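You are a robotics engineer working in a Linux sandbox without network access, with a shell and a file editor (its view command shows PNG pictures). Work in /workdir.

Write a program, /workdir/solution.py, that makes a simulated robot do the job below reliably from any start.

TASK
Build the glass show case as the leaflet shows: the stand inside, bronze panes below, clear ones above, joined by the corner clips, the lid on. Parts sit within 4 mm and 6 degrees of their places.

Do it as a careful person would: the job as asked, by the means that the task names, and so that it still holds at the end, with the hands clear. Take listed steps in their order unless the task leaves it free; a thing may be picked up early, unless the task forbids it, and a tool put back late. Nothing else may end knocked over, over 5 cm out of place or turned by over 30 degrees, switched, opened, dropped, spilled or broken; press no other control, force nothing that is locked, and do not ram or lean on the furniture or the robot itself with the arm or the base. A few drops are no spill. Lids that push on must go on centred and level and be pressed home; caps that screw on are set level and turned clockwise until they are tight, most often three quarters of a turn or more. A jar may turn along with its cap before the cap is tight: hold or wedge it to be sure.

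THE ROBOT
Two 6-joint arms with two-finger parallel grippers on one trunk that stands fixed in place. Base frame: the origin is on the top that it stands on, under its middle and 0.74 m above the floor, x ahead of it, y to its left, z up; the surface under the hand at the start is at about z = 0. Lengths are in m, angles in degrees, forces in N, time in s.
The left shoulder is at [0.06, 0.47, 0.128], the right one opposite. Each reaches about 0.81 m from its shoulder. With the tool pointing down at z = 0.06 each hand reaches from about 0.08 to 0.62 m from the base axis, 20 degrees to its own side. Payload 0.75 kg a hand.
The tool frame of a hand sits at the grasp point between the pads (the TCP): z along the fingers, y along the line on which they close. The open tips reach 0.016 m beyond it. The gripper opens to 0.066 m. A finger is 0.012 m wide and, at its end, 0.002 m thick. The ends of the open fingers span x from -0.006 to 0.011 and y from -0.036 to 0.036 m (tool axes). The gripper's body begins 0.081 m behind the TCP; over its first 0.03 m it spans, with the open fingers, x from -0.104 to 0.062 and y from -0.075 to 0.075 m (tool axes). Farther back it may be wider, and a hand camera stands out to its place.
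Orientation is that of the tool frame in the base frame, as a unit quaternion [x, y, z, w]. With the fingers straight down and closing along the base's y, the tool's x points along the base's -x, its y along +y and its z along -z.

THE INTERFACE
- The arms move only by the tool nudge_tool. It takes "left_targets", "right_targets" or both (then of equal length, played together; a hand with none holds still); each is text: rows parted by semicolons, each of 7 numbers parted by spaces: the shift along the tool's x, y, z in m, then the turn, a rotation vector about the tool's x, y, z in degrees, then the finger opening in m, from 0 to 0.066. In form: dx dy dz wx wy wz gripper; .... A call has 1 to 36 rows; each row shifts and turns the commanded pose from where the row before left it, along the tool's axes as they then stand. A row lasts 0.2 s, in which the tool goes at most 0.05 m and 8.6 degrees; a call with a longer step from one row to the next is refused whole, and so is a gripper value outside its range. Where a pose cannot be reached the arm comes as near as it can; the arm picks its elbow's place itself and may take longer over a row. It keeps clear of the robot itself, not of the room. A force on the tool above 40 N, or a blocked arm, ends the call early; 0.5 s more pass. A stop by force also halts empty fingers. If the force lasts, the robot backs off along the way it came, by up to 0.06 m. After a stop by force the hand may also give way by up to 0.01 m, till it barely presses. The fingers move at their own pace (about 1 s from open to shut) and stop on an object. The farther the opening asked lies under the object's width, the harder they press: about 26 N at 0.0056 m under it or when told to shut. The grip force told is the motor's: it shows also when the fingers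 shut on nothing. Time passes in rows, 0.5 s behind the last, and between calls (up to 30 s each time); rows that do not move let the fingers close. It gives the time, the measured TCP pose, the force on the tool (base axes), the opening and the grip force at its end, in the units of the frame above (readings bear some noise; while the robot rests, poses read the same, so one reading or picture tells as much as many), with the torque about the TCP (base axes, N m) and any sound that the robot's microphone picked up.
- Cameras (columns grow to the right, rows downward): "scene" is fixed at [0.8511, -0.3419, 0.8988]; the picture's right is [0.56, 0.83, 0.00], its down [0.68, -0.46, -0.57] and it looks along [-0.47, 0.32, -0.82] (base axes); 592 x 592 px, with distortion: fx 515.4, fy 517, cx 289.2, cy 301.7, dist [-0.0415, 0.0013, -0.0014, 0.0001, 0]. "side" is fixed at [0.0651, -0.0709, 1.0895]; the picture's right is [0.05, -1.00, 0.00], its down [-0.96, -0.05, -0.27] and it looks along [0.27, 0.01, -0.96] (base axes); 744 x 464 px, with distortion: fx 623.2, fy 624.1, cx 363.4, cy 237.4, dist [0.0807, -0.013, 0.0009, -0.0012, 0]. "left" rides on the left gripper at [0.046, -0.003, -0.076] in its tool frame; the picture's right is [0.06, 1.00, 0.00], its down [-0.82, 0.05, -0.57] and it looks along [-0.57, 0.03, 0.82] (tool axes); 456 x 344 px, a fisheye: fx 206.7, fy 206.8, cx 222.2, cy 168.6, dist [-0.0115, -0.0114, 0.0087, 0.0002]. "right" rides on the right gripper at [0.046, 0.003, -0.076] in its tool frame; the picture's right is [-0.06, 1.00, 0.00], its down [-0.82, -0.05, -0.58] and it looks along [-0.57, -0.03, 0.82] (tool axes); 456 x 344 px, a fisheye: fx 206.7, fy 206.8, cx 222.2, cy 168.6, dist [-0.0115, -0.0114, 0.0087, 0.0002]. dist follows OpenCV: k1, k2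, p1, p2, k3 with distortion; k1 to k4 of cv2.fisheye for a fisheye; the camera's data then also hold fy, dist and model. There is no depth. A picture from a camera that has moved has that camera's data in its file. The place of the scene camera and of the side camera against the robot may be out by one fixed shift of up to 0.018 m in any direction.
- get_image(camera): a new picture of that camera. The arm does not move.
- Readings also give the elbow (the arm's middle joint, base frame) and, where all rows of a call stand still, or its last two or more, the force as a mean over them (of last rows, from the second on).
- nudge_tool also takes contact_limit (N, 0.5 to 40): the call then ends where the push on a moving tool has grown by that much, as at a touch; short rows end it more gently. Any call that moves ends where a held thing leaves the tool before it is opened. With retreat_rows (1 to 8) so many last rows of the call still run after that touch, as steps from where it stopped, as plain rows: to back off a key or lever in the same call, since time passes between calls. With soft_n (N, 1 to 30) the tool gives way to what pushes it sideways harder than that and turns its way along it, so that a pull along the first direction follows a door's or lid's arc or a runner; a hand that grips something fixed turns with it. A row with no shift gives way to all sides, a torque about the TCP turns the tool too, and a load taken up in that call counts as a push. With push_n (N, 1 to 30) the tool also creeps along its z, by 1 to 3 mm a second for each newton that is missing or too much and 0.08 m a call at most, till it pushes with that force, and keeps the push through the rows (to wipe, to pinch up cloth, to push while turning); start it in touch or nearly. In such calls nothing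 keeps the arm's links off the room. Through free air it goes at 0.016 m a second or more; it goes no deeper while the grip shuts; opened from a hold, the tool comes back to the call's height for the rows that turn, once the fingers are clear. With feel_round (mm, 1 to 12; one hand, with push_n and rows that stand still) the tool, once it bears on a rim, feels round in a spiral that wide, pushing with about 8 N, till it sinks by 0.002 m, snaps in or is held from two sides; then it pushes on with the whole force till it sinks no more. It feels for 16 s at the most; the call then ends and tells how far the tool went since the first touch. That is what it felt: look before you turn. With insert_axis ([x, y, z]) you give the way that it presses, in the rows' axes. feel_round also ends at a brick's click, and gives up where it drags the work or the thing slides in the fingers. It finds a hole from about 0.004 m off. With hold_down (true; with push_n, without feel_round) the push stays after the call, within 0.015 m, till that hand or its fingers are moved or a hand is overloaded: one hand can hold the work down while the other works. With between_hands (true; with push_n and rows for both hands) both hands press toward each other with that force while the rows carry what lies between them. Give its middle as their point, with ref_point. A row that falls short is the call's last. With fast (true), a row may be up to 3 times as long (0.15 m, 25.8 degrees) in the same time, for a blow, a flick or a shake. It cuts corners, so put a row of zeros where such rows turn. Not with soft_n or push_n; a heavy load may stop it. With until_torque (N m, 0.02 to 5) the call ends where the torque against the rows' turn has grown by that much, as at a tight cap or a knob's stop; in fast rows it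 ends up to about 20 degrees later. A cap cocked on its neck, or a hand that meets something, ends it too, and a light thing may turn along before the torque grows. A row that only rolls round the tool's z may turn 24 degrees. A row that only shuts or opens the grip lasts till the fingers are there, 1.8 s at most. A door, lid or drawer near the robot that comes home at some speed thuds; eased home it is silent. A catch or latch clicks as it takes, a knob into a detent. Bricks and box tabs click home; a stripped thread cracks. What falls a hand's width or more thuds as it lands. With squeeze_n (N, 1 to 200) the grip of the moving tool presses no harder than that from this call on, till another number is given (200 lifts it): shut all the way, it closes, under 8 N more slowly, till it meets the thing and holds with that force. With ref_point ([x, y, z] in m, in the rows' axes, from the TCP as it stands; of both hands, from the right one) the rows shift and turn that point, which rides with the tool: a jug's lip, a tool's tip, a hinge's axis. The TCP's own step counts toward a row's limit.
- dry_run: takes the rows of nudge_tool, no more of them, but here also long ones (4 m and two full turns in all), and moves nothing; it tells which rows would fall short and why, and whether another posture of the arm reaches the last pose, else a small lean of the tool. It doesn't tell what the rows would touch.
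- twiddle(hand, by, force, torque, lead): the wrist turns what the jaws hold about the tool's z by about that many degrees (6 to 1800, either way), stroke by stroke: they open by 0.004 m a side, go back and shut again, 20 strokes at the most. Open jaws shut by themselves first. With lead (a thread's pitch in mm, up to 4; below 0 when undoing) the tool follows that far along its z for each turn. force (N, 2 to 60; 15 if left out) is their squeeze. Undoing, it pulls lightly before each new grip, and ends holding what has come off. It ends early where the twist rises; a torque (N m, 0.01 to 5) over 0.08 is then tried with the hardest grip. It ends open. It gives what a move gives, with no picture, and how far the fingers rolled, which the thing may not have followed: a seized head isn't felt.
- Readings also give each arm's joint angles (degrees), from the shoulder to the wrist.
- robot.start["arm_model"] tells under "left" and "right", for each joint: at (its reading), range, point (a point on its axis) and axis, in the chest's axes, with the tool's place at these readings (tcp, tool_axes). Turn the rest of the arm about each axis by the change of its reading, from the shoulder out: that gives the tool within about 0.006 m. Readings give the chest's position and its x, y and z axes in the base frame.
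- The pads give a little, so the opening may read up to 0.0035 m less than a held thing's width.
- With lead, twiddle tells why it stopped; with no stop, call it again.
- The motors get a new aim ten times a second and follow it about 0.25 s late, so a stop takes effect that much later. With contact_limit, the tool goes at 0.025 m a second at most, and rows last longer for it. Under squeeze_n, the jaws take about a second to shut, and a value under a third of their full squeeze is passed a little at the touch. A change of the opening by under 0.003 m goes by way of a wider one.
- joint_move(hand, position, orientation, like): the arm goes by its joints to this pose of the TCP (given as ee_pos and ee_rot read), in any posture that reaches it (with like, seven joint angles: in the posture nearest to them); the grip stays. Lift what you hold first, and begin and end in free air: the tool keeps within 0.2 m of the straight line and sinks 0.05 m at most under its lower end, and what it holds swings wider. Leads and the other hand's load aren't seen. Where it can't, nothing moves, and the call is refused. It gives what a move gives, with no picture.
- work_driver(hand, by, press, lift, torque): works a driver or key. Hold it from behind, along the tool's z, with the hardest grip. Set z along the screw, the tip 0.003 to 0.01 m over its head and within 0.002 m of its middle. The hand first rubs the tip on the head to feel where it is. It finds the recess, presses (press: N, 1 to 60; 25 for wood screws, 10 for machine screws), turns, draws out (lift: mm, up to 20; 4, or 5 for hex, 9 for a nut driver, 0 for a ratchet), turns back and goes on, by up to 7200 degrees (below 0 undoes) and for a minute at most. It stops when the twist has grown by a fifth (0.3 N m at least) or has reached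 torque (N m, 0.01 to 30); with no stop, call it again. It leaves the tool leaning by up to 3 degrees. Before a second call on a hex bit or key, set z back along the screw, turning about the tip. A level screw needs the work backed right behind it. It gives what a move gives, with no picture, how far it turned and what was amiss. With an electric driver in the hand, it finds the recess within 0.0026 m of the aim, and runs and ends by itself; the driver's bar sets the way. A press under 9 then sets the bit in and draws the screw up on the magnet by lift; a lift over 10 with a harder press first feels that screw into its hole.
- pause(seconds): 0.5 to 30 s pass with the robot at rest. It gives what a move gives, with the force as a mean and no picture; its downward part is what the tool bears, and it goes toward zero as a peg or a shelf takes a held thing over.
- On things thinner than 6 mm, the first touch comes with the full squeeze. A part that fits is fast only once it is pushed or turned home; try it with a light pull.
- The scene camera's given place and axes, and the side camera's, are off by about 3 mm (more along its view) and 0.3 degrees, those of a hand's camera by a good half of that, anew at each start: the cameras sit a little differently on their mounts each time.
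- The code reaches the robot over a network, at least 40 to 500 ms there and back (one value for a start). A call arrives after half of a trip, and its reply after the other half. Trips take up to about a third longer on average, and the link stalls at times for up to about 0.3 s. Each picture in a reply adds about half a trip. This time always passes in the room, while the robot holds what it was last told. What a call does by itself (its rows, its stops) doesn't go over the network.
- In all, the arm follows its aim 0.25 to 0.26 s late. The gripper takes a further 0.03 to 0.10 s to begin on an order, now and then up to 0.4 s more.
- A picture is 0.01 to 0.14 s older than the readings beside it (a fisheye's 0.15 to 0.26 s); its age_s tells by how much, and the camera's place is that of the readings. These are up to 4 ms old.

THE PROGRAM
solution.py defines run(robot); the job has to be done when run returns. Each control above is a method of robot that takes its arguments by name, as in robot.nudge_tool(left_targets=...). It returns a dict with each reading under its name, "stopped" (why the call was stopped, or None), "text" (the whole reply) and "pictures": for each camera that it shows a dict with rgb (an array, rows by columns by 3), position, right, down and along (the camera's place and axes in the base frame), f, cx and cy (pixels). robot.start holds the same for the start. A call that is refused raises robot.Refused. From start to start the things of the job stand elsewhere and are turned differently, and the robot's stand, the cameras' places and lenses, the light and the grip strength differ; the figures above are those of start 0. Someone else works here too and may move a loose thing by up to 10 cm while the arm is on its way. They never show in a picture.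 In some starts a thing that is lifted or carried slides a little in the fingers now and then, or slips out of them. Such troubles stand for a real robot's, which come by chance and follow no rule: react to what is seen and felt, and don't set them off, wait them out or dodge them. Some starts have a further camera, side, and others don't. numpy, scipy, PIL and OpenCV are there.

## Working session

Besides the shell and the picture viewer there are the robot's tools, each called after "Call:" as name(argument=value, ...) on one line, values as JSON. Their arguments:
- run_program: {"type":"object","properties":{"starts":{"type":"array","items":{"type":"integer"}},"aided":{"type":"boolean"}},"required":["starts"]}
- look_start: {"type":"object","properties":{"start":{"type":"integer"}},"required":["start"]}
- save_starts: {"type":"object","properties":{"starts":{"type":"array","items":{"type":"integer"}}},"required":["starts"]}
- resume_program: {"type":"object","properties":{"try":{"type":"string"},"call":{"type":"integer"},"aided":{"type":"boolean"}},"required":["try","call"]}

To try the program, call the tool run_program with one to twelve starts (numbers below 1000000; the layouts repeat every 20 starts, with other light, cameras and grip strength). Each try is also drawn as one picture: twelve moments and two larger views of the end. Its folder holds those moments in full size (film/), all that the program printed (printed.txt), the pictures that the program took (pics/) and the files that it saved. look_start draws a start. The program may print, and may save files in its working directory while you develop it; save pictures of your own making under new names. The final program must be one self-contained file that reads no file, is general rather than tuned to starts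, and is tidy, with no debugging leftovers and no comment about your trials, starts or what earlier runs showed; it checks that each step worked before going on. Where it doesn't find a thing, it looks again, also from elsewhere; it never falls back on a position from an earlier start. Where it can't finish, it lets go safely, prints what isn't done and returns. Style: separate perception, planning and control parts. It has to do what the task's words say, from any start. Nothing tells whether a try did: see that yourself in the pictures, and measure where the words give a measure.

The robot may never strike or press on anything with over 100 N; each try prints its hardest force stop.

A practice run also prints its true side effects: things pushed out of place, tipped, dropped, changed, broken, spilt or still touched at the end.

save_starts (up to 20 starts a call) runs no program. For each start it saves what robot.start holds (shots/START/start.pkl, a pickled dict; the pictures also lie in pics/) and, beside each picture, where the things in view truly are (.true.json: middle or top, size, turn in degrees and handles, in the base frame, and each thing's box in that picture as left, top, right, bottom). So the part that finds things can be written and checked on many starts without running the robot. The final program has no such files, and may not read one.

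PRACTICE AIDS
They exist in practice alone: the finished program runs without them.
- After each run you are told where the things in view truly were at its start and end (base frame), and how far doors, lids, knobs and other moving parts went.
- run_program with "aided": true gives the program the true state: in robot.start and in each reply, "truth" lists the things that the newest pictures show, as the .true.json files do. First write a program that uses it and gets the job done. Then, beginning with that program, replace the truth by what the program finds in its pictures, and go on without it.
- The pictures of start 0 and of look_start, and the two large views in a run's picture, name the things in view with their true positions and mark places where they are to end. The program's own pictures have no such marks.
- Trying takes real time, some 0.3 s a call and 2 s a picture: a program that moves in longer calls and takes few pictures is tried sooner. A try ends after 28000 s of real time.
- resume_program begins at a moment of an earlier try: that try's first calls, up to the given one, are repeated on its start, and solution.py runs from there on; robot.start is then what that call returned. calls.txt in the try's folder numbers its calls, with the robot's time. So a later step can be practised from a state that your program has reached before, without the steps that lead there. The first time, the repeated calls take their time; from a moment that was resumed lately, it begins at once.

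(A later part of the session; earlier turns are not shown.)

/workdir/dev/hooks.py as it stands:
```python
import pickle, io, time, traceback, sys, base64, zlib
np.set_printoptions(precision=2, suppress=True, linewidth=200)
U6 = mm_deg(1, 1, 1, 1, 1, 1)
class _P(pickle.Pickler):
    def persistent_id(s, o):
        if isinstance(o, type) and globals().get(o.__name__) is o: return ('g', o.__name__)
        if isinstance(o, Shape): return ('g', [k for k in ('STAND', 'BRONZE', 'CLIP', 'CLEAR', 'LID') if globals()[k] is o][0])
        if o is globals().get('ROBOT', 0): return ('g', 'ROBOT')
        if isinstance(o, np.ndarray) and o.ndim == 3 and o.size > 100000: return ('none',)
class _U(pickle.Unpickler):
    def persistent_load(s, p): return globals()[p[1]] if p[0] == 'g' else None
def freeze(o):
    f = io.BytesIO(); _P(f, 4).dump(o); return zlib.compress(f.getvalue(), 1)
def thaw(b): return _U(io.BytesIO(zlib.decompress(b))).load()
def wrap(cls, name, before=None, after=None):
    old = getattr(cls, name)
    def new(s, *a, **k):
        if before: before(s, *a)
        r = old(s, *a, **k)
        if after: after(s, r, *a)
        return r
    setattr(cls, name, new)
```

Call:
run_program(starts=[361,382,368,363,364,367,371,373,375,376,377,378], aided=true)

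```text
start 361: the program ran to its end; ended at 1362 s after 565 calls; force stops 0; side effects: none; picture: runs/021_start361/film.png
truly, at the start (base frame, m): display stand middle [0.382, 0.41, 0.019], turned -172.0 degrees; case lid middle [0.307, -0.423, 0.037], turned -4.0 degrees; bronze pane middle [0.26, 0.125, 0.07], turned -90.0 degrees; clear pane middle [0.26, -0.225, 0.07], turned -90.0 degrees; corner clip middle [0.182, 0.337, 0.031], turned 101.0 degrees; bronze pane middle [0.302, 0.125, 0.07], turned -90.0 degrees; clear pane middle [0.302, -0.225, 0.07], turned -90.0 degrees; corner clip middle [0.229, 0.251, 0.031], turned -44.0 degrees; bronze pane middle [0.344, 0.125, 0.07], turned -90.0 degrees; clear pane middle [0.344, -0.225, 0.07], turned -90.0 degrees; corner clip middle [0.339, 0.407, 0.014], turned 151.0 degrees; bronze pane middle [0.386, 0.125, 0.07], turned -90.0 degrees; clear pane middle [0.386, -0.225, 0.07], turned -90.0 degrees; corner clip middle [0.335, 0.245, 0.031], turned -180.0 degrees; case plinth middle [0.255, -0.05, 0.029], turned -90.0 degrees; show case job board middle [0.285, -0.05, 0.016], turned -90.0 degrees
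truly, at the end (base frame, m): display stand middle [0.255, -0.05, 0.061], turned 107.0 degrees; case lid middle [0.255, -0.049, 0.26], turned -180.0 degrees; bronze pane middle [0.255, -0.111, 0.082], turned -180.0 degrees; clear pane middle [0.255, 0.012, 0.193], turned -180.0 degrees; corner clip middle [0.202, 0.003, 0.137], turned 90.0 degrees; bronze pane middle [0.316, -0.049, 0.082], turned -90.0 degrees; clear pane middle [0.317, -0.049, 0.193], turned -90.0 degrees; corner clip middle [0.308, 0.003, 0.137], turned 1.0 degrees; bronze pane middle [0.255, 0.012, 0.082], turned -180.0 degrees; clear pane middle [0.194, -0.049, 0.193], turned 90.0 degrees; corner clip middle [0.308, -0.102, 0.137], turned -90.0 degrees; bronze pane middle [0.194, -0.05, 0.082], turned -90.0 degrees; clear pane middle [0.255, -0.111, 0.193], turned -180.0 degrees; corner clip middle [0.203, -0.103, 0.137], turned -180.0 degrees; show case leaflet middle [0.56, -0.38, 0.133], turned -90.0 degrees; case plinth middle [0.255, -0.05, 0.029], turned -90.0 degrees
Setback: the stand is not where it was.
Setback: there is no way to move the stand.
Setback: there is no way to move the stand.
Setback: there is no way to move the stand.
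Setback: there is no way to move the stand.
The show case is built.
calls 565 real 2537 in calls 1556

start 382: the program ran to its end; ended at 1175 s after 485 calls; force stops 0; side effects: none; picture: runs/021_start382/film.png
truly, at the start (base frame, m): display stand middle [0.499, 0.326, 0.049], turned -139.0 degrees; case lid middle [0.325, -0.379, 0.037], turned 57.0 degrees; bronze pane middle [0.31, 0.175, 0.07], turned -90.0 degrees; clear pane middle [0.31, -0.175, 0.07], turned -90.0 degrees; corner clip middle [0.309, 0.406, 0.031], turned 150.0 degrees; bronze pane middle [0.352, 0.175, 0.07], turned -90.0 degrees; clear pane middle [0.352, -0.175, 0.07], turned -90.0 degrees; corner clip middle [0.29, 0.303, 0.031], turned 177.0 degrees; bronze pane middle [0.394, 0.175, 0.07], turned -90.0 degrees; clear pane middle [0.394, -0.175, 0.07], turned -90.0 degrees; corner clip middle [0.393, 0.444, 0.008], turned 158.0 degrees; bronze pane middle [0.436, 0.175, 0.07], turned -90.0 degrees; clear pane middle [0.436, -0.175, 0.07], turned -90.0 degrees; corner clip middle [0.404, 0.357, 0.031], turned -133.0 degrees; case plinth middle [0.305, 0.0, 0.029], turned -90.0 degrees; show case job board middle [0.335, 0.0, 0.016], turned -90.0 degrees
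truly, at the end (base frame, m): display stand middle [0.304, 0.0, 0.061], turned -169.0 degrees; case lid middle [0.305, 0.0, 0.26], turned 0.0 degrees; bronze pane middle [0.366, 0.0, 0.082], turned -90.0 degrees; clear pane middle [0.305, -0.061, 0.193], turned 180.0 degrees; corner clip middle [0.251, -0.053, 0.137], turned -180.0 degrees; bronze pane middle [0.243, 0.001, 0.082], turned 90.0 degrees; clear pane middle [0.366, 0.001, 0.193], turned -90.0 degrees; corner clip middle [0.357, 0.053, 0.137], turned 0.0 degrees; bronze pane middle [0.305, 0.061, 0.082], turned 0.0 degrees; clear pane middle [0.243, 0.001, 0.193], turned 90.0 degrees; corner clip middle [0.357, -0.053, 0.137], turned -90.0 degrees; bronze pane middle [0.305, -0.061, 0.082], turned 0.0 degrees; clear pane middle [0.304, 0.062, 0.193], turned 0.0 degrees; corner clip middle [0.251, 0.053, 0.137], turned 90.0 degrees; show case leaflet middle [0.61, -0.33, 0.133], turned -90.0 degrees
The show case is built.
calls 485 real 2348 in calls 1464

start 368: the program ran to its end; ended at 1138 s after 434 calls; force stops 0; side effects: none; picture: runs/021_start368/film.png
truly, at the start (base frame, m): display stand middle [0.445, 0.239, 0.049], turned -21.0 degrees; case lid middle [0.342, -0.467, 0.037], turned -144.0 degrees; bronze pane middle [0.26, 0.125, 0.07], turned -90.0 degrees; clear pane middle [0.26, -0.225, 0.07], turned -90.0 degrees; corner clip middle [0.223, 0.323, 0.031], turned 51.0 degrees; bronze pane middle [0.302, 0.125, 0.07], turned -90.0 degrees; clear pane middle [0.302, -0.225, 0.07], turned -90.0 degrees; corner clip middle [0.266, 0.254, 0.031], turned 100.0 degrees; bronze pane middle [0.344, 0.125, 0.07], turned -90.0 degrees; clear pane middle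 [0.344, -0.225, 0.07], turned -90.0 degrees; corner clip middle [0.294, 0.412, 0.008], turned -169.0 degrees; bronze pane middle [0.386, 0.125, 0.07], turned -90.0 degrees; clear pane middle [0.386, -0.225, 0.07], turned -90.0 degrees; corner clip middle [0.345, 0.29, 0.031], turned -28.0 degrees; case plinth middle [0.255, -0.05, 0.029], turned -90.0 degrees; show case job board middle [0.285, -0.05, 0.016], turned -90.0 degrees
truly, at the end (base frame, m): display stand middle [0.256, -0.051, 0.061], turned 8.0 degrees; case lid middle [0.342, -0.467, 0.037], turned -144.0 degrees; bronze pane middle [0.255, -0.112, 0.082], turned -180.0 degrees; clear pane middle [0.163, -0.27, 0.018], turned -74.0 degrees; corner clip middle [0.307, 0.002, 0.138], turned 0.0 degrees; bronze pane middle [0.316, -0.051, 0.082], turned -90.0 degrees; clear pane middle [0.302, -0.225, 0.07], turned -90.0 degrees; corner clip middle [0.203, -0.103, 0.138], turned 180.0 degrees; bronze pane middle [0.255, 0.01, 0.082], turned 0.0 degrees; clear pane middle [0.344, -0.225, 0.07], turned -90.0 degrees; corner clip middle [0.307, -0.103, 0.138], turned -91.0 degrees; bronze pane middle [0.194, -0.051, 0.082], turned -90.0 degrees; clear pane middle [0.386, -0.225, 0.07], turned -90.0 degrees; corner clip middle [0.203, 0.001, 0.138], turned 90.0 degrees; show case leaflet middle [0.56, -0.38, 0.133], turned -90.0 degrees; case plinth middle [0.255, -0.051, 0.029], turned -90.0 degrees
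Setback: the right arm: stopped in row 10 (right hand): the held thing left the tool; the commanded pose is now the measured one.
Giving up: a clear pane cannot be found.
Not built in: 4 x clear pane, 1 x lid.
calls 434 real 2185 in calls 1372

start 363: the program ran to its end; ended at 984 s after 475 calls; force stops 0; side effects: none; picture: runs/021_start363/film.png
truly, at the start (base frame, m): display stand middle [0.418, 0.312, 0.049], turned 71.0 degrees; case lid middle [0.288, -0.396, 0.037], turned -175.0 degrees; bronze pane middle [0.26, 0.125, 0.07], turned -90.0 degrees; clear pane middle [0.26, -0.225, 0.07], turned -90.0 degrees; corner clip middle [0.233, 0.305, 0.031], turned 57.0 degrees; bronze pane middle [0.302, 0.125, 0.07], turned -90.0 degrees; clear pane middle [0.302, -0.225, 0.07], turned -90.0 degrees; corner clip middle [0.169, 0.299, 0.031], turned -132.0 degrees; bronze pane middle [0.344, 0.125, 0.07], turned -90.0 degrees; clear pane middle [0.344, -0.225, 0.07], turned -90.0 degrees; corner clip middle [0.312, 0.304, 0.031], turned 68.0 degrees; bronze pane middle [0.386, 0.125, 0.07], turned -90.0 degrees; clear pane middle [0.386, -0.225, 0.07], turned -90.0 degrees; corner clip middle [0.335, 0.245, 0.031], turned -180.0 degrees; case plinth middle [0.255, -0.05, 0.029], turned -90.0 degrees; show case job board middle [0.285, -0.05, 0.016], turned -90.0 degrees
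truly, at the end (base frame, m): display stand middle [0.256, -0.051, 0.061], turned 41.0 degrees; case lid middle [0.256, -0.05, 0.26], turned 0.0 degrees; bronze pane middle [0.256, -0.113, 0.082], turned -180.0 degrees; clear pane middle [0.195, -0.052, 0.193], turned 90.0 degrees; corner clip middle [0.203, 0.001, 0.137], turned 90.0 degrees; bronze pane middle [0.255, 0.01, 0.082], turned -180.0 degrees; clear pane middle [0.255, 0.011, 0.193], turned -180.0 degrees; corner clip middle [0.308, -0.105, 0.137], turned -90.0 degrees; bronze pane middle [0.316, -0.05, 0.082], turned -90.0 degrees; clear pane middle [0.317, -0.052, 0.193], turned -89.0 degrees; corner clip middle [0.307, 0.002, 0.137], turned 0.0 degrees; bronze pane middle [0.194, -0.051, 0.082], turned -90.0 degrees; clear pane middle [0.256, -0.113, 0.193], turned -180.0 degrees; corner clip middle [0.203, -0.105, 0.137], turned -180.0 degrees; show case leaflet middle [0.565, -0.384, 0.133], turned -89.0 degrees; case plinth middle [0.255, -0.05, 0.029], turned -90.0 degrees
The show case is built.
calls 475 real 2062 in calls 1338

start 364: the program ran to its end; ended at 1055 s after 428 calls; force stops 0; side effects: none; picture: runs/021_start364/film.png
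truly, at the start (base frame, m): display stand middle [0.443, 0.265, 0.049], turned 168.0 degrees; case lid middle [0.29, -0.473, 0.036], turned -127.0 degrees; bronze pane middle [0.26, 0.125, 0.07], turned -90.0 degrees; clear pane middle [0.26, -0.225, 0.07], turned -90.0 degrees; corner clip middle [0.318, 0.399, 0.016], turned -166.0 degrees; bronze pane middle [0.302, 0.125, 0.07], turned -90.0 degrees; clear pane middle [0.302, -0.225, 0.07], turned -90.0 degrees; corner clip middle [0.229, 0.248, 0.031], turned -92.0 degrees; bronze pane middle [0.344, 0.125, 0.07], turned -90.0 degrees; clear pane middle [0.344, -0.225, 0.07], turned -90.0 degrees; corner clip middle [0.336, 0.339, 0.031], turned 29.0 degrees; bronze pane middle [0.386, 0.125, 0.07], turned -90.0 degrees; clear pane middle [0.386, -0.225, 0.07], turned -90.0 degrees; corner clip middle [0.34, 0.235, 0.031], turned -44.0 degrees; case plinth middle [0.255, -0.05, 0.029], turned -90.0 degrees; show case job board middle [0.285, -0.05, 0.016], turned -90.0 degrees
truly, at the end (base frame, m): display stand middle [0.255, -0.05, 0.061], turned -177.0 degrees; case lid middle [0.257, -0.048, 0.26], turned 90.0 degrees; bronze pane middle [0.255, -0.111, 0.082], turned -180.0 degrees; clear pane middle [0.255, 0.012, 0.193], turned -180.0 degrees; corner clip middle [0.202, -0.103, 0.137], turned -180.0 degrees; bronze pane middle [0.194, -0.05, 0.082], turned -90.0 degrees; clear pane middle [0.256, -0.11, 0.193], turned 0.0 degrees; corner clip middle [0.308, -0.103, 0.137], turned -90.0 degrees; bronze pane middle [0.316, -0.05, 0.082], turned 90.0 degrees; clear pane middle [0.195, -0.051, 0.193], turned 90.0 degrees; corner clip middle [0.203, 0.002, 0.137], turned 90.0 degrees; bronze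 pane middle [0.255, 0.011, 0.082], turned -180.0 degrees; clear pane middle [0.317, -0.049, 0.193], turned -90.0 degrees; corner clip middle [0.308, 0.003, 0.137], turned 0.0 degrees; show case leaflet middle [0.561, -0.398, 0.133], turned -90.0 degrees; case plinth middle [0.255, -0.05, 0.029], turned -90.0 degrees
Setback: the clip is not where it was.
The show case is built.
calls 428 real 2145 in calls 1374

start 367: the program ran to its end; ended at 1119 s after 482 calls; force stops 0; side effects: none; picture: runs/021_start367/film.png
truly, at the start (base frame, m): display stand middle [0.432, 0.163, 0.049], turned -61.0 degrees; case lid middle [0.313, -0.44, 0.037], turned 106.0 degrees; bronze pane middle [0.26, 0.125, 0.07], turned -90.0 degrees; clear pane middle [0.26, -0.225, 0.07], turned -90.0 degrees; corner clip middle [0.248, 0.304, 0.031], turned 15.0 degrees; bronze pane middle [0.302, 0.125, 0.07], turned -90.0 degrees; clear pane middle [0.302, -0.225, 0.07], turned -90.0 degrees; corner clip middle [0.213, 0.172, 0.031], turned 0.0 degrees; bronze pane middle [0.344, 0.125, 0.07], turned -90.0 degrees; clear pane middle [0.344, -0.225, 0.07], turned -90.0 degrees; corner clip middle [0.348, 0.287, 0.031], turned 3.0 degrees; bronze pane middle [0.386, 0.125, 0.07], turned -90.0 degrees; clear pane middle [0.386, -0.225, 0.07], turned -90.0 degrees; corner clip middle [0.335, 0.245, 0.031], turned -180.0 degrees; show case leaflet middle [0.568, -0.354, 0.133], turned -90.0 degrees; case plinth middle [0.255, -0.05, 0.029], turned -90.0 degrees
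truly, at the end (base frame, m): display stand middle [0.255, -0.051, 0.061], turned 89.0 degrees; case lid middle [0.256, -0.051, 0.26], turned 91.0 degrees; bronze pane middle [0.255, -0.112, 0.082], turned -180.0 degrees; clear pane middle [0.255, 0.01, 0.193], turned -180.0 degrees; corner clip middle [0.202, 0.002, 0.137], turned 90.0 degrees; bronze pane middle [0.194, -0.051, 0.082], turned -90.0 degrees; clear pane middle [0.317, -0.05, 0.193], turned -90.0 degrees; corner clip middle [0.308, -0.103, 0.137], turned -89.0 degrees; bronze pane middle [0.316, -0.051, 0.082], turned 90.0 degrees; clear pane middle [0.254, -0.112, 0.193], turned 0.0 degrees; corner clip middle [0.202, -0.103, 0.137], turned -180.0 degrees; bronze pane middle [0.255, 0.01, 0.082], turned -180.0 degrees; clear pane middle [0.194, -0.05, 0.193], turned -90.0 degrees; corner clip middle [0.308, 0.002, 0.137], turned 0.0 degrees; show case leaflet middle [0.568, -0.354, 0.133], turned -90.0 degrees; case plinth middle [0.255, -0.051, 0.029], turned -90.0 degrees
The show case is built.
calls 482 real 2300 in calls 1443

start 371: the program ran to its end; ended at 1232 s after 517 calls; force stops 0; side effects: none; picture: runs/021_start371/film.png
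truly, at the start (base frame, m): display stand middle [0.443, 0.247, 0.049], turned -142.0 degrees; case lid middle [0.313, -0.445, 0.037], turned 103.0 degrees; bronze pane middle [0.26, 0.125, 0.07], turned -90.0 degrees; clear pane middle [0.26, -0.225, 0.07], turned -90.0 degrees; corner clip middle [0.195, 0.307, 0.031], turned 129.0 degrees; bronze pane middle [0.302, 0.125, 0.07], turned -90.0 degrees; clear pane middle [0.302, -0.225, 0.07], turned -90.0 degrees; corner clip middle [0.206, 0.191, 0.031], turned -12.0 degrees; bronze pane middle [0.344, 0.125, 0.07], turned -90.0 degrees; clear pane middle [0.344, -0.225, 0.07], turned -90.0 degrees; corner clip middle [0.297, 0.304, 0.031], turned 93.0 degrees; bronze pane middle [0.386, 0.125, 0.07], turned -90.0 degrees; clear pane middle [0.386, -0.225, 0.07], turned -90.0 degrees; corner clip middle [0.317, 0.228, 0.031], turned -113.0 degrees; case plinth middle [0.255, -0.05, 0.029], turned -90.0 degrees; show case job board middle [0.285, -0.05, 0.016], turned -90.0 degrees
truly, at the end (base frame, m): display stand middle [0.255, -0.051, 0.061], turned -111.0 degrees; case lid middle [0.256, -0.051, 0.26], turned -90.0 degrees; bronze pane middle [0.255, -0.112, 0.082], turned 180.0 degrees; clear pane middle [0.255, 0.011, 0.193], turned 180.0 degrees; corner clip middle [0.202, -0.103, 0.137], turned 180.0 degrees; bronze pane middle [0.317, -0.05, 0.082], turned -90.0 degrees; clear pane middle [0.317, -0.049, 0.193], turned -90.0 degrees; corner clip middle [0.309, -0.103, 0.137], turned -90.0 degrees; bronze pane middle [0.255, 0.011, 0.082], turned 180.0 degrees; clear pane middle [0.255, -0.112, 0.193], turned -180.0 degrees; corner clip middle [0.203, 0.004, 0.137], turned 90.0 degrees;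 bronze pane middle [0.194, -0.05, 0.082], turned -90.0 degrees; clear pane middle [0.194, -0.049, 0.193], turned 90.0 degrees; corner clip middle [0.309, 0.004, 0.137], turned 0.0 degrees; show case leaflet middle [0.56, -0.38, 0.133], turned -90.0 degrees; case plinth middle [0.255, -0.05, 0.029], turned -90.0 degrees
Setback: the right arm: stopped in row 10 (right hand): the held thing left the tool; the commanded pose is now the measured one.
The show case is built.
calls 517 real 2320 in calls 1606

start 373: the program ran to its end; ended at 1058 s after 479 calls; force stops 0; side effects: none; picture: runs/021_start373/film.png
truly, at the start (base frame, m): display stand middle [0.387, 0.245, 0.049], turned -174.0 degrees; case lid middle [0.299, -0.396, 0.037], turned -170.0 degrees; bronze pane middle [0.26, 0.125, 0.07], turned -90.0 degrees; clear pane middle [0.26, -0.225, 0.07], turned -90.0 degrees; corner clip middle [0.197, 0.36, 0.031], turned -75.0 degrees; bronze pane middle [0.302, 0.125, 0.07], turned -90.0 degrees; clear pane middle [0.302, -0.225, 0.07], turned -90.0 degrees; corner clip middle [0.226, 0.309, 0.031], turned -135.0 degrees; bronze pane middle [0.344, 0.125, 0.07], turned -90.0 degrees; clear pane middle [0.344, -0.225, 0.07], turned -90.0 degrees; corner clip middle [0.288, 0.402, 0.016], turned -77.0 degrees; bronze pane middle [0.386, 0.125, 0.07], turned -90.0 degrees; clear pane middle [0.386, -0.225, 0.07], turned -90.0 degrees; corner clip middle [0.356, 0.343, 0.031], turned -90.0 degrees; case plinth middle [0.255, -0.05, 0.029], turned -90.0 degrees; show case job board middle [0.285, -0.05, 0.016], turned -90.0 degrees
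truly, at the end (base frame, m): display stand middle [0.255, -0.051, 0.061], turned -175.0 degrees; case lid middle [0.257, -0.049, 0.26], turned 1.0 degrees; bronze pane middle [0.255, -0.111, 0.082], turned 180.0 degrees; clear pane middle [0.256, -0.111, 0.193], turned -180.0 degrees; corner clip middle [0.203, 0.003, 0.137], turned 90.0 degrees; bronze pane middle [0.194, -0.05, 0.082], turned -90.0 degrees; clear pane middle [0.195, -0.051, 0.193], turned 90.0 degrees; corner clip middle [0.309, 0.003, 0.137], turned 0.0 degrees; bronze pane middle [0.317, -0.05, 0.082], turned 90.0 degrees; clear pane middle [0.256, 0.011, 0.193], turned -180.0 degrees; corner clip middle [0.309, -0.102, 0.137], turned -90.0 degrees; bronze pane middle [0.255, 0.011, 0.082], turned 180.0 degrees; clear pane middle [0.318, -0.049, 0.193], turned -90.0 degrees; corner clip middle [0.203, -0.103, 0.137], turned 180.0 degrees; show case leaflet middle [0.568, -0.363, 0.133], turned -90.0 degrees; case plinth middle [0.255, -0.05, 0.029], turned -90.0 degrees
The show case is built.
calls 479 real 2191 in calls 1400

start 375: the program ran to its end; ended at 1028 s after 434 calls; force stops 0; side effects: none; picture: runs/021_start375/film.png
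truly, at the start (base frame, m): display stand middle [0.449, 0.269, 0.049], turned -121.0 degrees; case lid middle [0.318, -0.461, 0.037], turned 8.0 degrees; bronze pane middle [0.26, 0.125, 0.07], turned -90.0 degrees; clear pane middle [0.26, -0.225, 0.07], turned -90.0 degrees; corner clip middle [0.206, 0.347, 0.031], turned 112.0 degrees; bronze pane middle [0.302, 0.125, 0.07], turned -90.0 degrees; clear pane middle [0.302, -0.225, 0.07], turned -90.0 degrees; corner clip middle [0.266, 0.269, 0.031], turned 36.0 degrees; bronze pane middle [0.344, 0.125, 0.07], turned -90.0 degrees; clear pane middle [0.344, -0.225, 0.07], turned -90.0 degrees; corner clip middle [0.362, 0.295, 0.031], turned 13.0 degrees; bronze pane middle [0.386, 0.125, 0.07], turned -90.0 degrees; clear pane middle [0.386, -0.225, 0.07], turned -90.0 degrees; corner clip middle [0.346, 0.234, 0.031], turned 17.0 degrees; case plinth middle [0.255, -0.05, 0.029], turned -90.0 degrees; show case leaflet middle [0.565, -0.388, 0.133], turned -91.0 degrees
truly, at the end (base frame, m): display stand middle [0.255, -0.05, 0.061], turned -105.0 degrees; case lid middle [0.255, -0.049, 0.26], turned 0.0 degrees; bronze pane middle [0.255, -0.111, 0.082], turned 180.0 degrees; clear pane middle [0.254, -0.111, 0.193], turned 0.0 degrees; corner clip middle [0.202, -0.103, 0.137], turned 180.0 degrees; bronze pane middle [0.316, -0.049, 0.082], turned -90.0 degrees; clear pane middle [0.316, -0.049, 0.193], turned -90.0 degrees; corner clip middle [0.308, -0.103, 0.137], turned -91.0 degrees; bronze pane middle [0.255, 0.012, 0.082], turned 0.0 degrees; clear pane middle [0.255, 0.012, 0.193], turned 180.0 degrees; corner clip middle [0.202, 0.004, 0.137], turned 90.0 degrees; bronze pane middle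 [0.194, -0.049, 0.082], turned -90.0 degrees; clear pane middle [0.193, -0.05, 0.193], turned -90.0 degrees; corner clip middle [0.308, 0.003, 0.137], turned 0.0 degrees; show case leaflet middle [0.565, -0.388, 0.133], turned -91.0 degrees; case plinth middle [0.255, -0.05, 0.029], turned -90.0 degrees
The show case is built.
calls 434 real 2091 in calls 1317

start 376: the program ran to its end; ended at 984 s after 415 calls; force stops 0; side effects: none; picture: runs/021_start376/film.png
truly, at the start (base frame, m): display stand middle [0.436, 0.296, 0.049], turned -22.0 degrees; case lid middle [0.367, -0.446, 0.037], turned -91.0 degrees; bronze pane middle [0.26, 0.125, 0.07], turned -90.0 degrees; clear pane middle [0.26, -0.225, 0.07], turned -90.0 degrees; corner clip middle [0.231, 0.335, 0.031], turned 116.0 degrees; bronze pane middle [0.302, 0.125, 0.07], turned -90.0 degrees; clear pane middle [0.302, -0.225, 0.07], turned -90.0 degrees; corner clip middle [0.221, 0.228, 0.031], turned 106.0 degrees; bronze pane middle [0.344, 0.125, 0.07], turned -90.0 degrees; clear pane middle [0.344, -0.225, 0.07], turned -90.0 degrees; corner clip middle [0.327, 0.349, 0.031], turned 77.0 degrees; bronze pane middle [0.386, 0.125, 0.07], turned -90.0 degrees; clear pane middle [0.386, -0.225, 0.07], turned -90.0 degrees; corner clip middle [0.365, 0.225, 0.031], turned 116.0 degrees; case plinth middle [0.255, -0.05, 0.029], turned -90.0 degrees; show case job board middle [0.285, -0.05, 0.016], turned -90.0 degrees
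truly, at the end (base frame, m): display stand middle [0.256, -0.051, 0.061], turned -37.0 degrees; case lid middle [0.256, -0.05, 0.26], turned -90.0 degrees; bronze pane middle [0.255, -0.112, 0.082], turned -180.0 degrees; clear pane middle [0.255, 0.011, 0.193], turned -180.0 degrees; corner clip middle [0.308, 0.003, 0.137], turned 0.0 degrees; bronze pane middle [0.316, -0.05, 0.082], turned -90.0 degrees; clear pane middle [0.317, -0.051, 0.193], turned -90.0 degrees; corner clip middle [0.203, 0.002, 0.137], turned 90.0 degrees; bronze pane middle [0.255, 0.011, 0.082], turned -180.0 degrees; clear pane middle [0.194, -0.05, 0.193], turned 90.0 degrees; corner clip middle [0.308, -0.103, 0.137], turned -90.0 degrees; bronze pane middle [0.194, -0.05, 0.082], turned -90.0 degrees; clear pane middle [0.255, -0.111, 0.193], turned -180.0 degrees; corner clip middle [0.203, -0.103, 0.137], turned -180.0 degrees; show case leaflet middle [0.562, -0.392, 0.133], turned -90.0 degrees; case plinth middle [0.255, -0.05, 0.029], turned -90.0 degrees
The show case is built.
calls 415 real 2110 in calls 1347

start 377: the program ran to its end; ended at 980 s after 472 calls; force stops 0; side effects: none; picture: runs/021_start377/film.png
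truly, at the start (base frame, m): display stand middle [0.428, 0.26, 0.049], turned -84.0 degrees; case lid middle [0.342, -0.484, 0.035], turned -116.0 degrees; bronze pane middle [0.26, 0.125, 0.07], turned -90.0 degrees; clear pane middle [0.26, -0.225, 0.07], turned -90.0 degrees; corner clip middle [0.273, 0.356, 0.031], turned -56.0 degrees; bronze pane middle [0.302, 0.125, 0.07], turned -90.0 degrees; clear pane middle [0.302, -0.225, 0.07], turned -90.0 degrees; corner clip middle [0.277, 0.243, 0.031], turned -134.0 degrees; bronze pane middle [0.344, 0.125, 0.07], turned -90.0 degrees; clear pane middle [0.344, -0.225, 0.07], turned -90.0 degrees; corner clip middle [0.36, 0.402, 0.016], turned 52.0 degrees; bronze pane middle [0.386, 0.125, 0.07], turned -90.0 degrees; clear pane middle [0.386, -0.225, 0.07], turned -90.0 degrees; corner clip middle [0.335, 0.245, 0.031], turned -180.0 degrees; case plinth middle [0.255, -0.05, 0.029], turned -90.0 degrees; show case job board middle [0.285, -0.05, 0.016], turned -90.0 degrees
truly, at the end (base frame, m): display stand middle [0.256, -0.05, 0.061], turned -70.0 degrees; case lid middle [0.257, -0.05, 0.26], turned 90.0 degrees; bronze pane middle [0.256, -0.111, 0.082], turned -180.0 degrees; clear pane middle [0.255, 0.011, 0.193], turned 180.0 degrees; corner clip middle [0.308, -0.102, 0.137], turned -90.0 degrees; bronze pane middle [0.316, -0.05, 0.082], turned -90.0 degrees; clear pane middle [0.317, -0.049, 0.193], turned -90.0 degrees; corner clip middle [0.203, 0.003, 0.137], turned 90.0 degrees; bronze pane middle [0.256, 0.011, 0.082], turned -180.0 degrees; clear pane middle [0.195, -0.05, 0.193], turned 90.0 degrees; corner clip middle [0.308, 0.003, 0.137], turned 0.0 degrees; bronze pane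 middle [0.194, -0.05, 0.082], turned -90.0 degrees; clear pane middle [0.256, -0.111, 0.193], turned 0.0 degrees; corner clip middle [0.203, -0.103, 0.137], turned -180.0 degrees; show case leaflet middle [0.56, -0.38, 0.133], turned -90.0 degrees; case plinth middle [0.255, -0.05, 0.029], turned -90.0 degrees
The show case is built.
calls 472 real 2033 in calls 1323

start 378: the program ran to its end; ended at 1069 s after 471 calls; force stops 0; side effects: none; picture: runs/021_start378/film.png
truly, at the start (base frame, m): display stand middle [0.488, 0.284, 0.034], turned 33.0 degrees; case lid middle [0.357, -0.432, 0.037], turned -9.0 degrees; bronze pane middle [0.26, 0.125, 0.07], turned -90.0 degrees; clear pane middle [0.26, -0.225, 0.07], turned -90.0 degrees; corner clip middle [0.291, 0.329, 0.031], turned -70.0 degrees; bronze pane middle [0.302, 0.125, 0.07], turned -90.0 degrees; clear pane middle [0.302, -0.225, 0.07], turned -90.0 degrees; corner clip middle [0.245, 0.24, 0.031], turned -101.0 degrees; bronze pane middle [0.344, 0.125, 0.07], turned -90.0 degrees; clear pane middle [0.344, -0.225, 0.07], turned -90.0 degrees; corner clip middle [0.35, 0.272, 0.031], turned -75.0 degrees; bronze pane middle [0.386, 0.125, 0.07], turned -90.0 degrees; clear pane middle [0.386, -0.225, 0.07], turned -90.0 degrees; corner clip middle [0.357, 0.218, 0.031], turned -65.0 degrees; case plinth middle [0.255, -0.05, 0.029], turned -90.0 degrees; show case job board middle [0.285, -0.05, 0.016], turned -90.0 degrees
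truly, at the end (base frame, m): display stand middle [0.255, -0.05, 0.061], turned -27.0 degrees; case lid middle [0.256, -0.052, 0.26], turned -180.0 degrees; bronze pane middle [0.255, -0.112, 0.082], turned 180.0 degrees; clear pane middle [0.256, 0.01, 0.193], turned 180.0 degrees; corner clip middle [0.308, -0.104, 0.137], turned -90.0 degrees; bronze pane middle [0.194, -0.05, 0.082], turned -90.0 degrees; clear pane middle [0.256, -0.113, 0.193], turned 0.0 degrees; corner clip middle [0.203, 0.003, 0.137], turned 89.0 degrees; bronze pane middle [0.316, -0.051, 0.082], turned 90.0 degrees; clear pane middle [0.194, -0.05, 0.193], turned 90.0 degrees; corner clip middle [0.202, -0.104, 0.137], turned 180.0 degrees; bronze pane middle [0.255, 0.011, 0.082], turned 180.0 degrees; clear pane middle [0.316, -0.05, 0.193], turned 90.0 degrees; corner clip middle [0.308, 0.002, 0.137], turned 0.0 degrees; show case leaflet middle [0.563, -0.377, 0.133], turned -91.0 degrees; case plinth middle [0.255, -0.051, 0.029], turned -90.0 degrees
The show case is built.
calls 471 real 2165 in calls 1380
```

```bash
cd /workdir; ls; wc -l src/*.py; cat dev/mk.sh; ls runs | tail -15
```

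```text
dev
pics
runs
shots
solution.py
src
start0
v
   169 src/10_geometry.py
   158 src/20_robot.py
   286 src/30_tracker.py
   277 src/40_shapes.py
   254 src/50_world.py
   231 src/55_search.py
   121 src/60_planning.py
   220 src/65_choices.py
   268 src/70_control.py
   378 src/80_job.py
  2362 total
#!/bin/bash
# usage: mk.sh extra1.py extra2.py ...
cd /workdir; cat src/*.py dev/hooks.py "$@" dev/logger.py > solution.py; python3 -c "
import ast;ast.parse(open('solution.py').read())"
020_start354
020_start359
020_start362
021_start361
021_start363
021_start364
021_start367
021_start368
021_start371
021_start373
021_start375
021_start376
021_start377
021_start378
021_start382
```

```bash
cd /workdir; cat src/80_job.py
```

```text
class Crew:
    """Takes the two hands through free air, and takes pictures with them."""

    def __init__(self, robot):
        base = locate_robot(robot)
        self.world, self.hands = World(base), []
        self.hands += [Hand(robot, side, base, self.hands) for side in SIDES]
        self.sight = Sight(robot, self.world, self.hands)
        self.viewpoints = collections.deque(maxlen=5)

    def other(self, hand):
        return self.hands[1 - self.hands.index(hand)]

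    def obstacles(self, hand):
        return union([self.world.obstacles([hand.part]), self.other(hand).outline()])

    def room(self, hand):
        load = None if hand.part is None else hand.part.shape.body.at(hand.hold)
        return Room(hand, self.obstacles(hand), max(hand.width, hand.opening), load)

    def go(self, hand, choices, insist=True):
        """Takes the arm to the first of some postures to which there is a way."""
        room = self.room(hand)
        for joints in itertools.islice((joints for joints in choices if joints is not None), 6):
            route = room.route(hand.joints, joints)
            if route is not None:
                return hand.follow(route)
        if insist and self.other(hand).part is None and self.park(self.other(hand)):
            return self.go(hand, choices, False)
        raise Trouble(f"there is no free way for the {hand.side} arm")

    def park(self, hand):
        """Takes an arm out of the way; tells whether it had to move."""
        parked = np.radians([-5 if hand.side == "left" else 5, -35, 125, 0, 80, 0])
        moving = travel(hand.joints, parked) > 0.02
        if moving:
            self.go(hand, [parked], False)
        return moving

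    def make_way(self, hand, tools):
        """Parks the other arm unless it is well clear of this one at all these tool poses."""
        other = self.other(hand)
        postures = [joints for joints in map(hand.model.solve, tools) if joints is not None]
        if any(hand.outline(joints).gaps(other.outline()).min() < 35 * MM for joints in postures):
            self.park(other)

    def rise_clear(self, hand):
        """Lifts a hand straight up, as little as will free it."""
        room, tool = self.room(hand), hand.tool()
        rises = [(height, hand.model.solve(raised(tool, height))) for height in np.arange(0, 0.1, 0.015)]
        costs = [(np.maximum(8 * MM - room.gaps(joints), 0).sum() + 0.05 * height, height) for height, joints in rises if joints is not None]
        if costs and min(costs)[1] > 0:
            hand.glide([raised(tool, min(costs)[1])])

    def inspect(self, spots, distances=(0.22, 0.28), elevations=(50, 66, 84)):
        """Pictures of some spots on one side of the case, each from another direction."""
        hand, views = self.hands[int(spots[0][1] < 0)], []
        hand.opening = WIDE_OPEN
        for x, y in spots:
            target = np.array([x, y, 0.03])
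            ways = [(effort + sameness(target, hand.model.camera(joints), self.viewpoints), joints)
                    for effort, joints in vantages(hand, self.room(hand), target, distances, elevations, 12)]
            if ways:
                self.go(hand, [joints for _, joints in cheapest_first(ways)])
                views.append(self.sight.look(hand))
                self.viewpoints.append(views[-1].pose)
        return views

    def explore(self):
        """Calibrates both arms over the bench, and finds the loose parts at the board's two ends."""
        for hand in self.hands:
            hand.synchronise()
            self.sight.look(hand)
        views = []
        for hand, side in zip(self.hands, (1, -1)):
            self.park(self.other(hand))
            views += self.inspect([(0.02, 0.14 * side)])
            views += self.inspect([(x, 0.36 * side) for x in (0.13, 0, 0.06)])
        find_missing(self.sight, views)

    def search(self):
        """Looks for the missing parts: closely where they were last seen, and then all over the table."""
        missed = [part.pose[:2, 3] for part in self.world.forgotten[::-1] if self.world.lacks(part.shape)][:1]
        near = missed[0] if missed else (0, 0.36)
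        spots = sorted(corners((-0.16, 0.04, 0.24), (-0.46, -0.28, -0.09, 0.09, 0.28, 0.46)), key=lambda spot: np.linalg.norm(spot - near))
        rounds = [([spot] * 4, (0.18, 0.22, 0.28), (40, 54, 70)) for spot in missed] + [([spot] * 3,) for spot in spots]
        for arguments in rounds[:None if any(shape.rests for shape in self.world.lacking()) else 5]:
            with contextlib.suppress(Trouble):
                find_missing(self.sight, self.inspect(*arguments))
            if not self.world.lacking():
                return
        raise Hopeless(f"a {self.world.lacking()[0].name} cannot be found")


# ======================================================================================
# The job
# ======================================================================================

class Builder(Crew):
    """Does the leaflet's steps, checks each, and goes on after those that fail."""

    HOVER = 7 * MM
    PATIENCE = 24

    def fetch(self, part, hand, grip):
        """Picks a part up, after a last look at it from just above."""
        hand.opening = opening_for(part.shape, grip)
        rise = headroom(part.top(), part.pose @ grip.tool, hand.opening)
        self.make_way(hand, [raised(part.pose @ grip.tool, height) for height in (0, 0.06)])
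        self.go(hand, [posture(hand, raised(part.pose @ grip.tool, rise))])
        pose = confirm(self.sight, self.sight.look(hand), part)
        if pose is None:
            self.world.forget(part)
            raise Trouble(f"the {part.shape.name} is not where it was")
        part.pose, tool = pose, pose @ grip.tool
        self.world.untouched.discard(part)
        try:
            hand.reach([raised(tool, rise - 8 * MM), tool], 2 * MM)
            hand.close_on(part, grip)
        except Trouble:
            for each in [part] + self.world.lying_near(part):
                self.world.forget(each)
            raise
        self.lift(hand)

    def lift(self, hand):
        """Lifts what was just gripped. A part that then does not lie well in the fingers is put back."""
        part, tool, pose = hand.part, hand.tool(), hand.part.pose
        hand.reach([raised(tool, LIFT)], 6 * MM, 7 * MM)
        if not self.holds_well(hand) and len(part.failures) < 2:
            hand.lower(tool)
            part.pose = pose
            self.let_go(hand)
            self.world.forget(part)
            raise Trouble(f"the {part.shape.name} lay badly in the fingers")

    def holds_well(self, hand):
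        part, view = hand.part, self.sight.look(hand)
        if isinstance(part.shape, Pane):
            return not dangles(self.sight, view, hand)
        self.measure_held(hand, [view], {})
        return hand.feels(hand.grip) and part.recognised and hand.off_centre() < part.shape.off_centre

    def pass_over(self, part, passing, taker, grip):
        """Hands a part from one hand to the other in mid-air."""
        giver = passing.giver
        self.make_way(giver, [passing.pose @ inverse(giver.hold)])
        self.go(giver, [posture(giver, passing.pose @ inverse(giver.hold))])
        self.sight.look(giver)
        taker.opening = opening_for(part.shape, grip)
        self.go(taker, [posture(taker, part.pose @ grip.tool @ shift(0, 0, -STAND_OFF))])
        view = self.sight.look(taker)
        spread = spread_about(part.pose, part.pose @ grip.tool, mm_deg(2.5, 2.5, 2.5, 1.2, 1.2, 1.2))
        found = self.sight.measure([view], {part: (part.pose, spread)}, 16)[part]
        if found.support < 0.15:
            raise Trouble(f"the {taker.side} hand does not see the {part.shape.name} that it is to take")
        error = found.pose @ inverse(part.pose)
        try:
            taker.reach([found.pose @ grip.tool @ shift(0, 0, -back) for back in (STAND_OFF - 10 * MM, 0)], 2 * MM)
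            taker.close_on(part, grip, error)
        finally:
            free = giver if part.holder is taker else taker
            free.release(part.shape.play + 6 * MM)
            free.glide([free.tool() @ shift(0, 0, -STAND_OFF)], 6 * MM)

    def guesses(self, hand, place):
        """Where the parts that will bear the held one are taken to be, and how surely."""
        return {part: (part.place, np.diag(part.shape.slack)) for part, _ in self.world.bearers(hand.part.shape, place)}

    def measure_held(self, hand, views, others):
        """Measures how the part lies in the hand, whose own picture comes first, and some other parts along with it."""
        part = hand.part
        findings = measure_in_hand(self.sight, views, hand, others)
        for each, found in findings.items():
            each.pose = found.pose
        hand.hold, part.recognised = inverse(hand.tool()) @ part.pose, findings[part].support > 0.28

    def watch(self, hand, place, unlike):
        """Brings the other hand's camera to where it best sees the held part come to a place; gives its pose."""
        watcher, part, hover = self.other(hand), hand.part, raised(place, hand.part.shape.depth + self.HOVER)
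        tool = hover @ inverse(hand.hold)
        opaque = [part.shape.solid.at(hover)] if part.shape.opaque else []
        murky = [each.solid() for each in self.world.parts if each.shape is BRONZE and each is not part]
        hiders = union([self.world.hiders([part]), fingers(round(hand.width / MM)).at(tool)] + opaque + murky)
        guesses, camera = {part: (hover, hand.spread_of_part()), **self.guesses(hand, place)}, tool @ hand.model.seat()
        doubts = [(each.shape, at, np.linalg.inv(spread @ spread.T) + 0.3 * hand.lens.information(camera, each.shape, at, hiders))
                  for each, (at, spread) in guesses.items()]
        low, high = (hand.outline(hand.model.solve(pose @ inverse(hand.hold))) for pose in (place, hover))
        room = Room(watcher, union([self.obstacles(watcher), low]), WIDE_OPEN)
        watcher.opening = WIDE_OPEN
        mouth = apply(raised(place, part.shape.depth), part.shape.keys)
        self.go(watcher, watching(watcher, room, union([hiders, high]), mouth, doubts, unlike))
        return watcher.model.camera(watcher.joints)

    def survey(self, hand, place):
        """Measures the held part and its bearers with both hands' cameras; gives the pose in which it will sit."""
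        views = [self.sight.look(each) for each in (hand, self.other(hand))]
        self.measure_held(hand, views, self.guesses(hand, place))
        return self.world.seat_for(hand.part.shape, place)

    def line_up(self, hand, place, seat, entry):
        """Brings the held part over its opening, ready for the stroke; gives its seat as last seen."""
        for _ in range(3):
            tool, keys = seat @ entry.touch @ inverse(hand.hold), apply(hand.hold, hand.part.shape.keys)
            far = np.abs(hand.misses(raised(tool, self.HOVER), keys)).max() > 3 * MM
            if far:
                hand.glide([raised(tool, self.HOVER)], free=True)
            hand.line_up(tool, keys, 0.6 * MM)
            if not far:
                break
            seat = self.survey(hand, place)
        return seat

    def enter(self, hand, place, seat, entry):
        """Takes the held part into its opening and presses it home; tells whether it sits."""
        part, shape = hand.part, hand.part.shape
        middle = shape.keys.mean(0)
        hand.stroke(apply(seat @ entry.touch, middle)[2] - entry.dip, apply(hand.hold, middle))
        if entry.path:
            hand.glide([seat @ pose @ inverse(hand.hold) for pose in entry.path], 3 * MM)
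        if part.height_over(seat) > shape.depth - 4 * MM:
            return False
        for press in (2.5 * MM, 5 * MM):
            hand.glide([raised(seat, -press) @ inverse(hand.hold)], 3 * MM)
            seat = self.survey(hand, place)
            if not 2 * MM < part.height_over(seat) < shape.depth - 5 * MM:
                break
        return part.recognised and part.height_over(seat) < 2 * MM

    def true_up(self, hand, place):
        """Brings a seated part, and with it those that bear it, upright and over its place."""
        part, push = hand.part, np.zeros(6)
        for _ in range(3):
            if part.sideways_of(place) < part.shape.leeway or not self.guesses(hand, place):
                break
            push = 0.5 * (push + offset(part.pose, place) * (1, 1, 0, 0, 0, 1))
            hand.glide([nudged(raised(place, -1.5 * MM), push) @ inverse(hand.hold)], 2 * MM)
            self.survey(hand, place)

    def approach(self, hand, place):
        """Carries the held part to a little way over its opening."""
        hover = raised(place @ hand.part.shape.entry(0).touch, self.HOVER) @ inverse(hand.hold)
        self.make_way(hand, [raised(hover, height) for height in (-0.02, 0.04)])
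        self.go(hand, [posture(hand, raised(hover, height)) for height in (22 * MM, 14 * MM)])

    def insert(self, hand, place):
        """Puts the held part into a place, trying in several ways and watching from more than one side."""
        part, shape, planned, cameras = hand.part, hand.part.shape, hand.hold, []
        self.approach(hand, place)
        for attempt in range(6):
            if attempt % 2 == 0:
                cameras.append(self.watch(hand, place, cameras))
            seat, entry = self.survey(hand, place), shape.entry(attempt)
            part.tired = not hand.feels(hand.grip)
            if part.tired or np.linalg.norm(offset(planned, hand.hold)[3:]) > 10 * DEG:
                raise Trouble(f"the {shape.name} has slid in the fingers")
            seat = self.line_up(hand, place, seat, entry)
            if self.enter(hand, place, seat, entry):
                return self.true_up(hand, place)
            clear = raised(seat, shape.depth + self.HOVER) @ inverse(hand.hold)
            hand.glide([raised(hand.tool(), clear[2, 3] - hand.tool()[2, 3] + 4 * MM),
                        raised(seat @ shape.entry(attempt + 1).touch, self.HOVER) @ inverse(hand.hold)], free=True)
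        part.tired = True
        raise Trouble(f"the {shape.name} would not go in")

    def set_down(self, hand, pose):
        """Lowers the held part until it bears on the board or the table."""
        planned = hand.hold
        self.go(hand, [posture(hand, raised(pose @ inverse(planned), LIFT))])
        hold = hand.hold if self.holds_well(hand) else planned
        hand.lower(raised(pose @ inverse(hold), -2 * MM))
        hand.part.pose = shift(*(hand.part.pose - pose)[:2, 3], 0) @ pose

    def let_go(self, hand):
        part = hand.part
        hand.release(part.shape.play)
        hand.reach([raised(hand.tool(), headroom(part.top(), hand.tool(), hand.opening))], 6 * MM, 7 * MM)

    def check(self, part):
        """Looks with both hands at a part that was just built in; if it does not sit, it is to be taken again."""
        views = [self.sight.look(hand) for hand in self.hands]
        fits = [self.sight.measure(views, {part: (pose, np.diag(2 * part.shape.slack))})[part] for pose in (part.pose, part.place)]
        found = max(fits, key=lambda each: each.support)
        part.pose = found.pose
        if found.support < 0.15:
            self.world.forget(part)
            raise Trouble(f"the {part.shape.name} has left its place")
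        if part.height_over(part.place) > 4 * MM and len(part.failures) < 3:
            part.place = None
            raise Trouble(f"the {part.shape.name} does not sit")

    def deliver(self, part, transfer):
        hand = transfer.hand
        if transfer.final or not part.shape.rests:
            place = hand.right_way_up(transfer.goal)
            self.insert(hand, place)
            part.place, part.racked = (place, False) if transfer.final else (None, True)
        else:
            self.set_down(hand, transfer.goal)
        self.let_go(hand)
        if transfer.final:
            self.check(part)

    def plan(self, shape):
        """The part to move next, and how: one of the shape that comes next, or one that is held and has to be put away."""
        held = [hand.part for hand in self.hands if hand.part is not None]
        if held and (held[0].tired or held[0].shape is not shape or self.world.lacking()):
            held[0].tired = False
            return held[0], Planner(self.world, self.hands, held[0]).put_away()
        return choose(self.world, self.hands, held or self.world.spare(shape))

    def advance(self, shape):
        """Moves one part."""
        part, transfer = self.plan(shape)
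        if transfer.hand is None:
            part.tired = part.holder is not None
            if part.holder is None:
                self.world.forget(part)
            raise Trouble(f"there is no way to move the {part.shape.name}")
        try:
            if part.holder is None:
                self.fetch(part, *(transfer.passing[:2] if transfer.passing else transfer[1:3]))
            if transfer.passing:
                self.pass_over(part, transfer.passing, transfer.hand, transfer.grip)
            self.deliver(part, transfer)
        except Trouble:
            part.failures.append(transfer)
            raise

    def recover(self):
        """Notes what the hands no longer hold, and lifts them clear."""
        for hand in self.hands:
            if hand.has_lost_part():
                self.world.forget(hand.part)
                hand.release(0.02)
            self.rise_clear(hand)

    def build(self):
        self.explore()
        for _ in range(self.PATIENCE):
            try:
                self.recover()
                while (shape := self.world.next_shape()) is not None:
                    if self.world.lacking() and all(hand.part is None for hand in self.hands):
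                        self.search()
                    else:
                        self.advance(shape)
                return
            except Trouble as trouble:
                print(f"Setback: {trouble}.")
        raise Hopeless("too many steps have failed")

    def finish(self):
        """Puts down whatever is still held, and takes both hands away from the work."""
        with contextlib.suppress(Trouble):
            self.recover()
        for hand in self.hands:
            if hand.part is not None:
                with contextlib.suppress(Trouble):
                    hand.part.tired = True
                    self.advance(hand.part.shape)
        for hand in self.hands:
            with contextlib.suppress(Trouble):
                self.park(hand)


def run(robot):
    builder = None
    try:
        builder = Builder(robot)
        builder.build()
    except (Trouble, Hopeless) as reason:
        print(f"Giving up: {reason}.")
    if builder is not None:
        builder.finish()
    left = [(shape, builder.world.open_places(shape) if builder else shape.places) for shape in BUILD_ORDER]
    left = [f"{len(places)} x {shape.name}" for shape, places in left if places]
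    print("Not built in: " + ", ".join(left) + "." if left else "The show case is built.")
```

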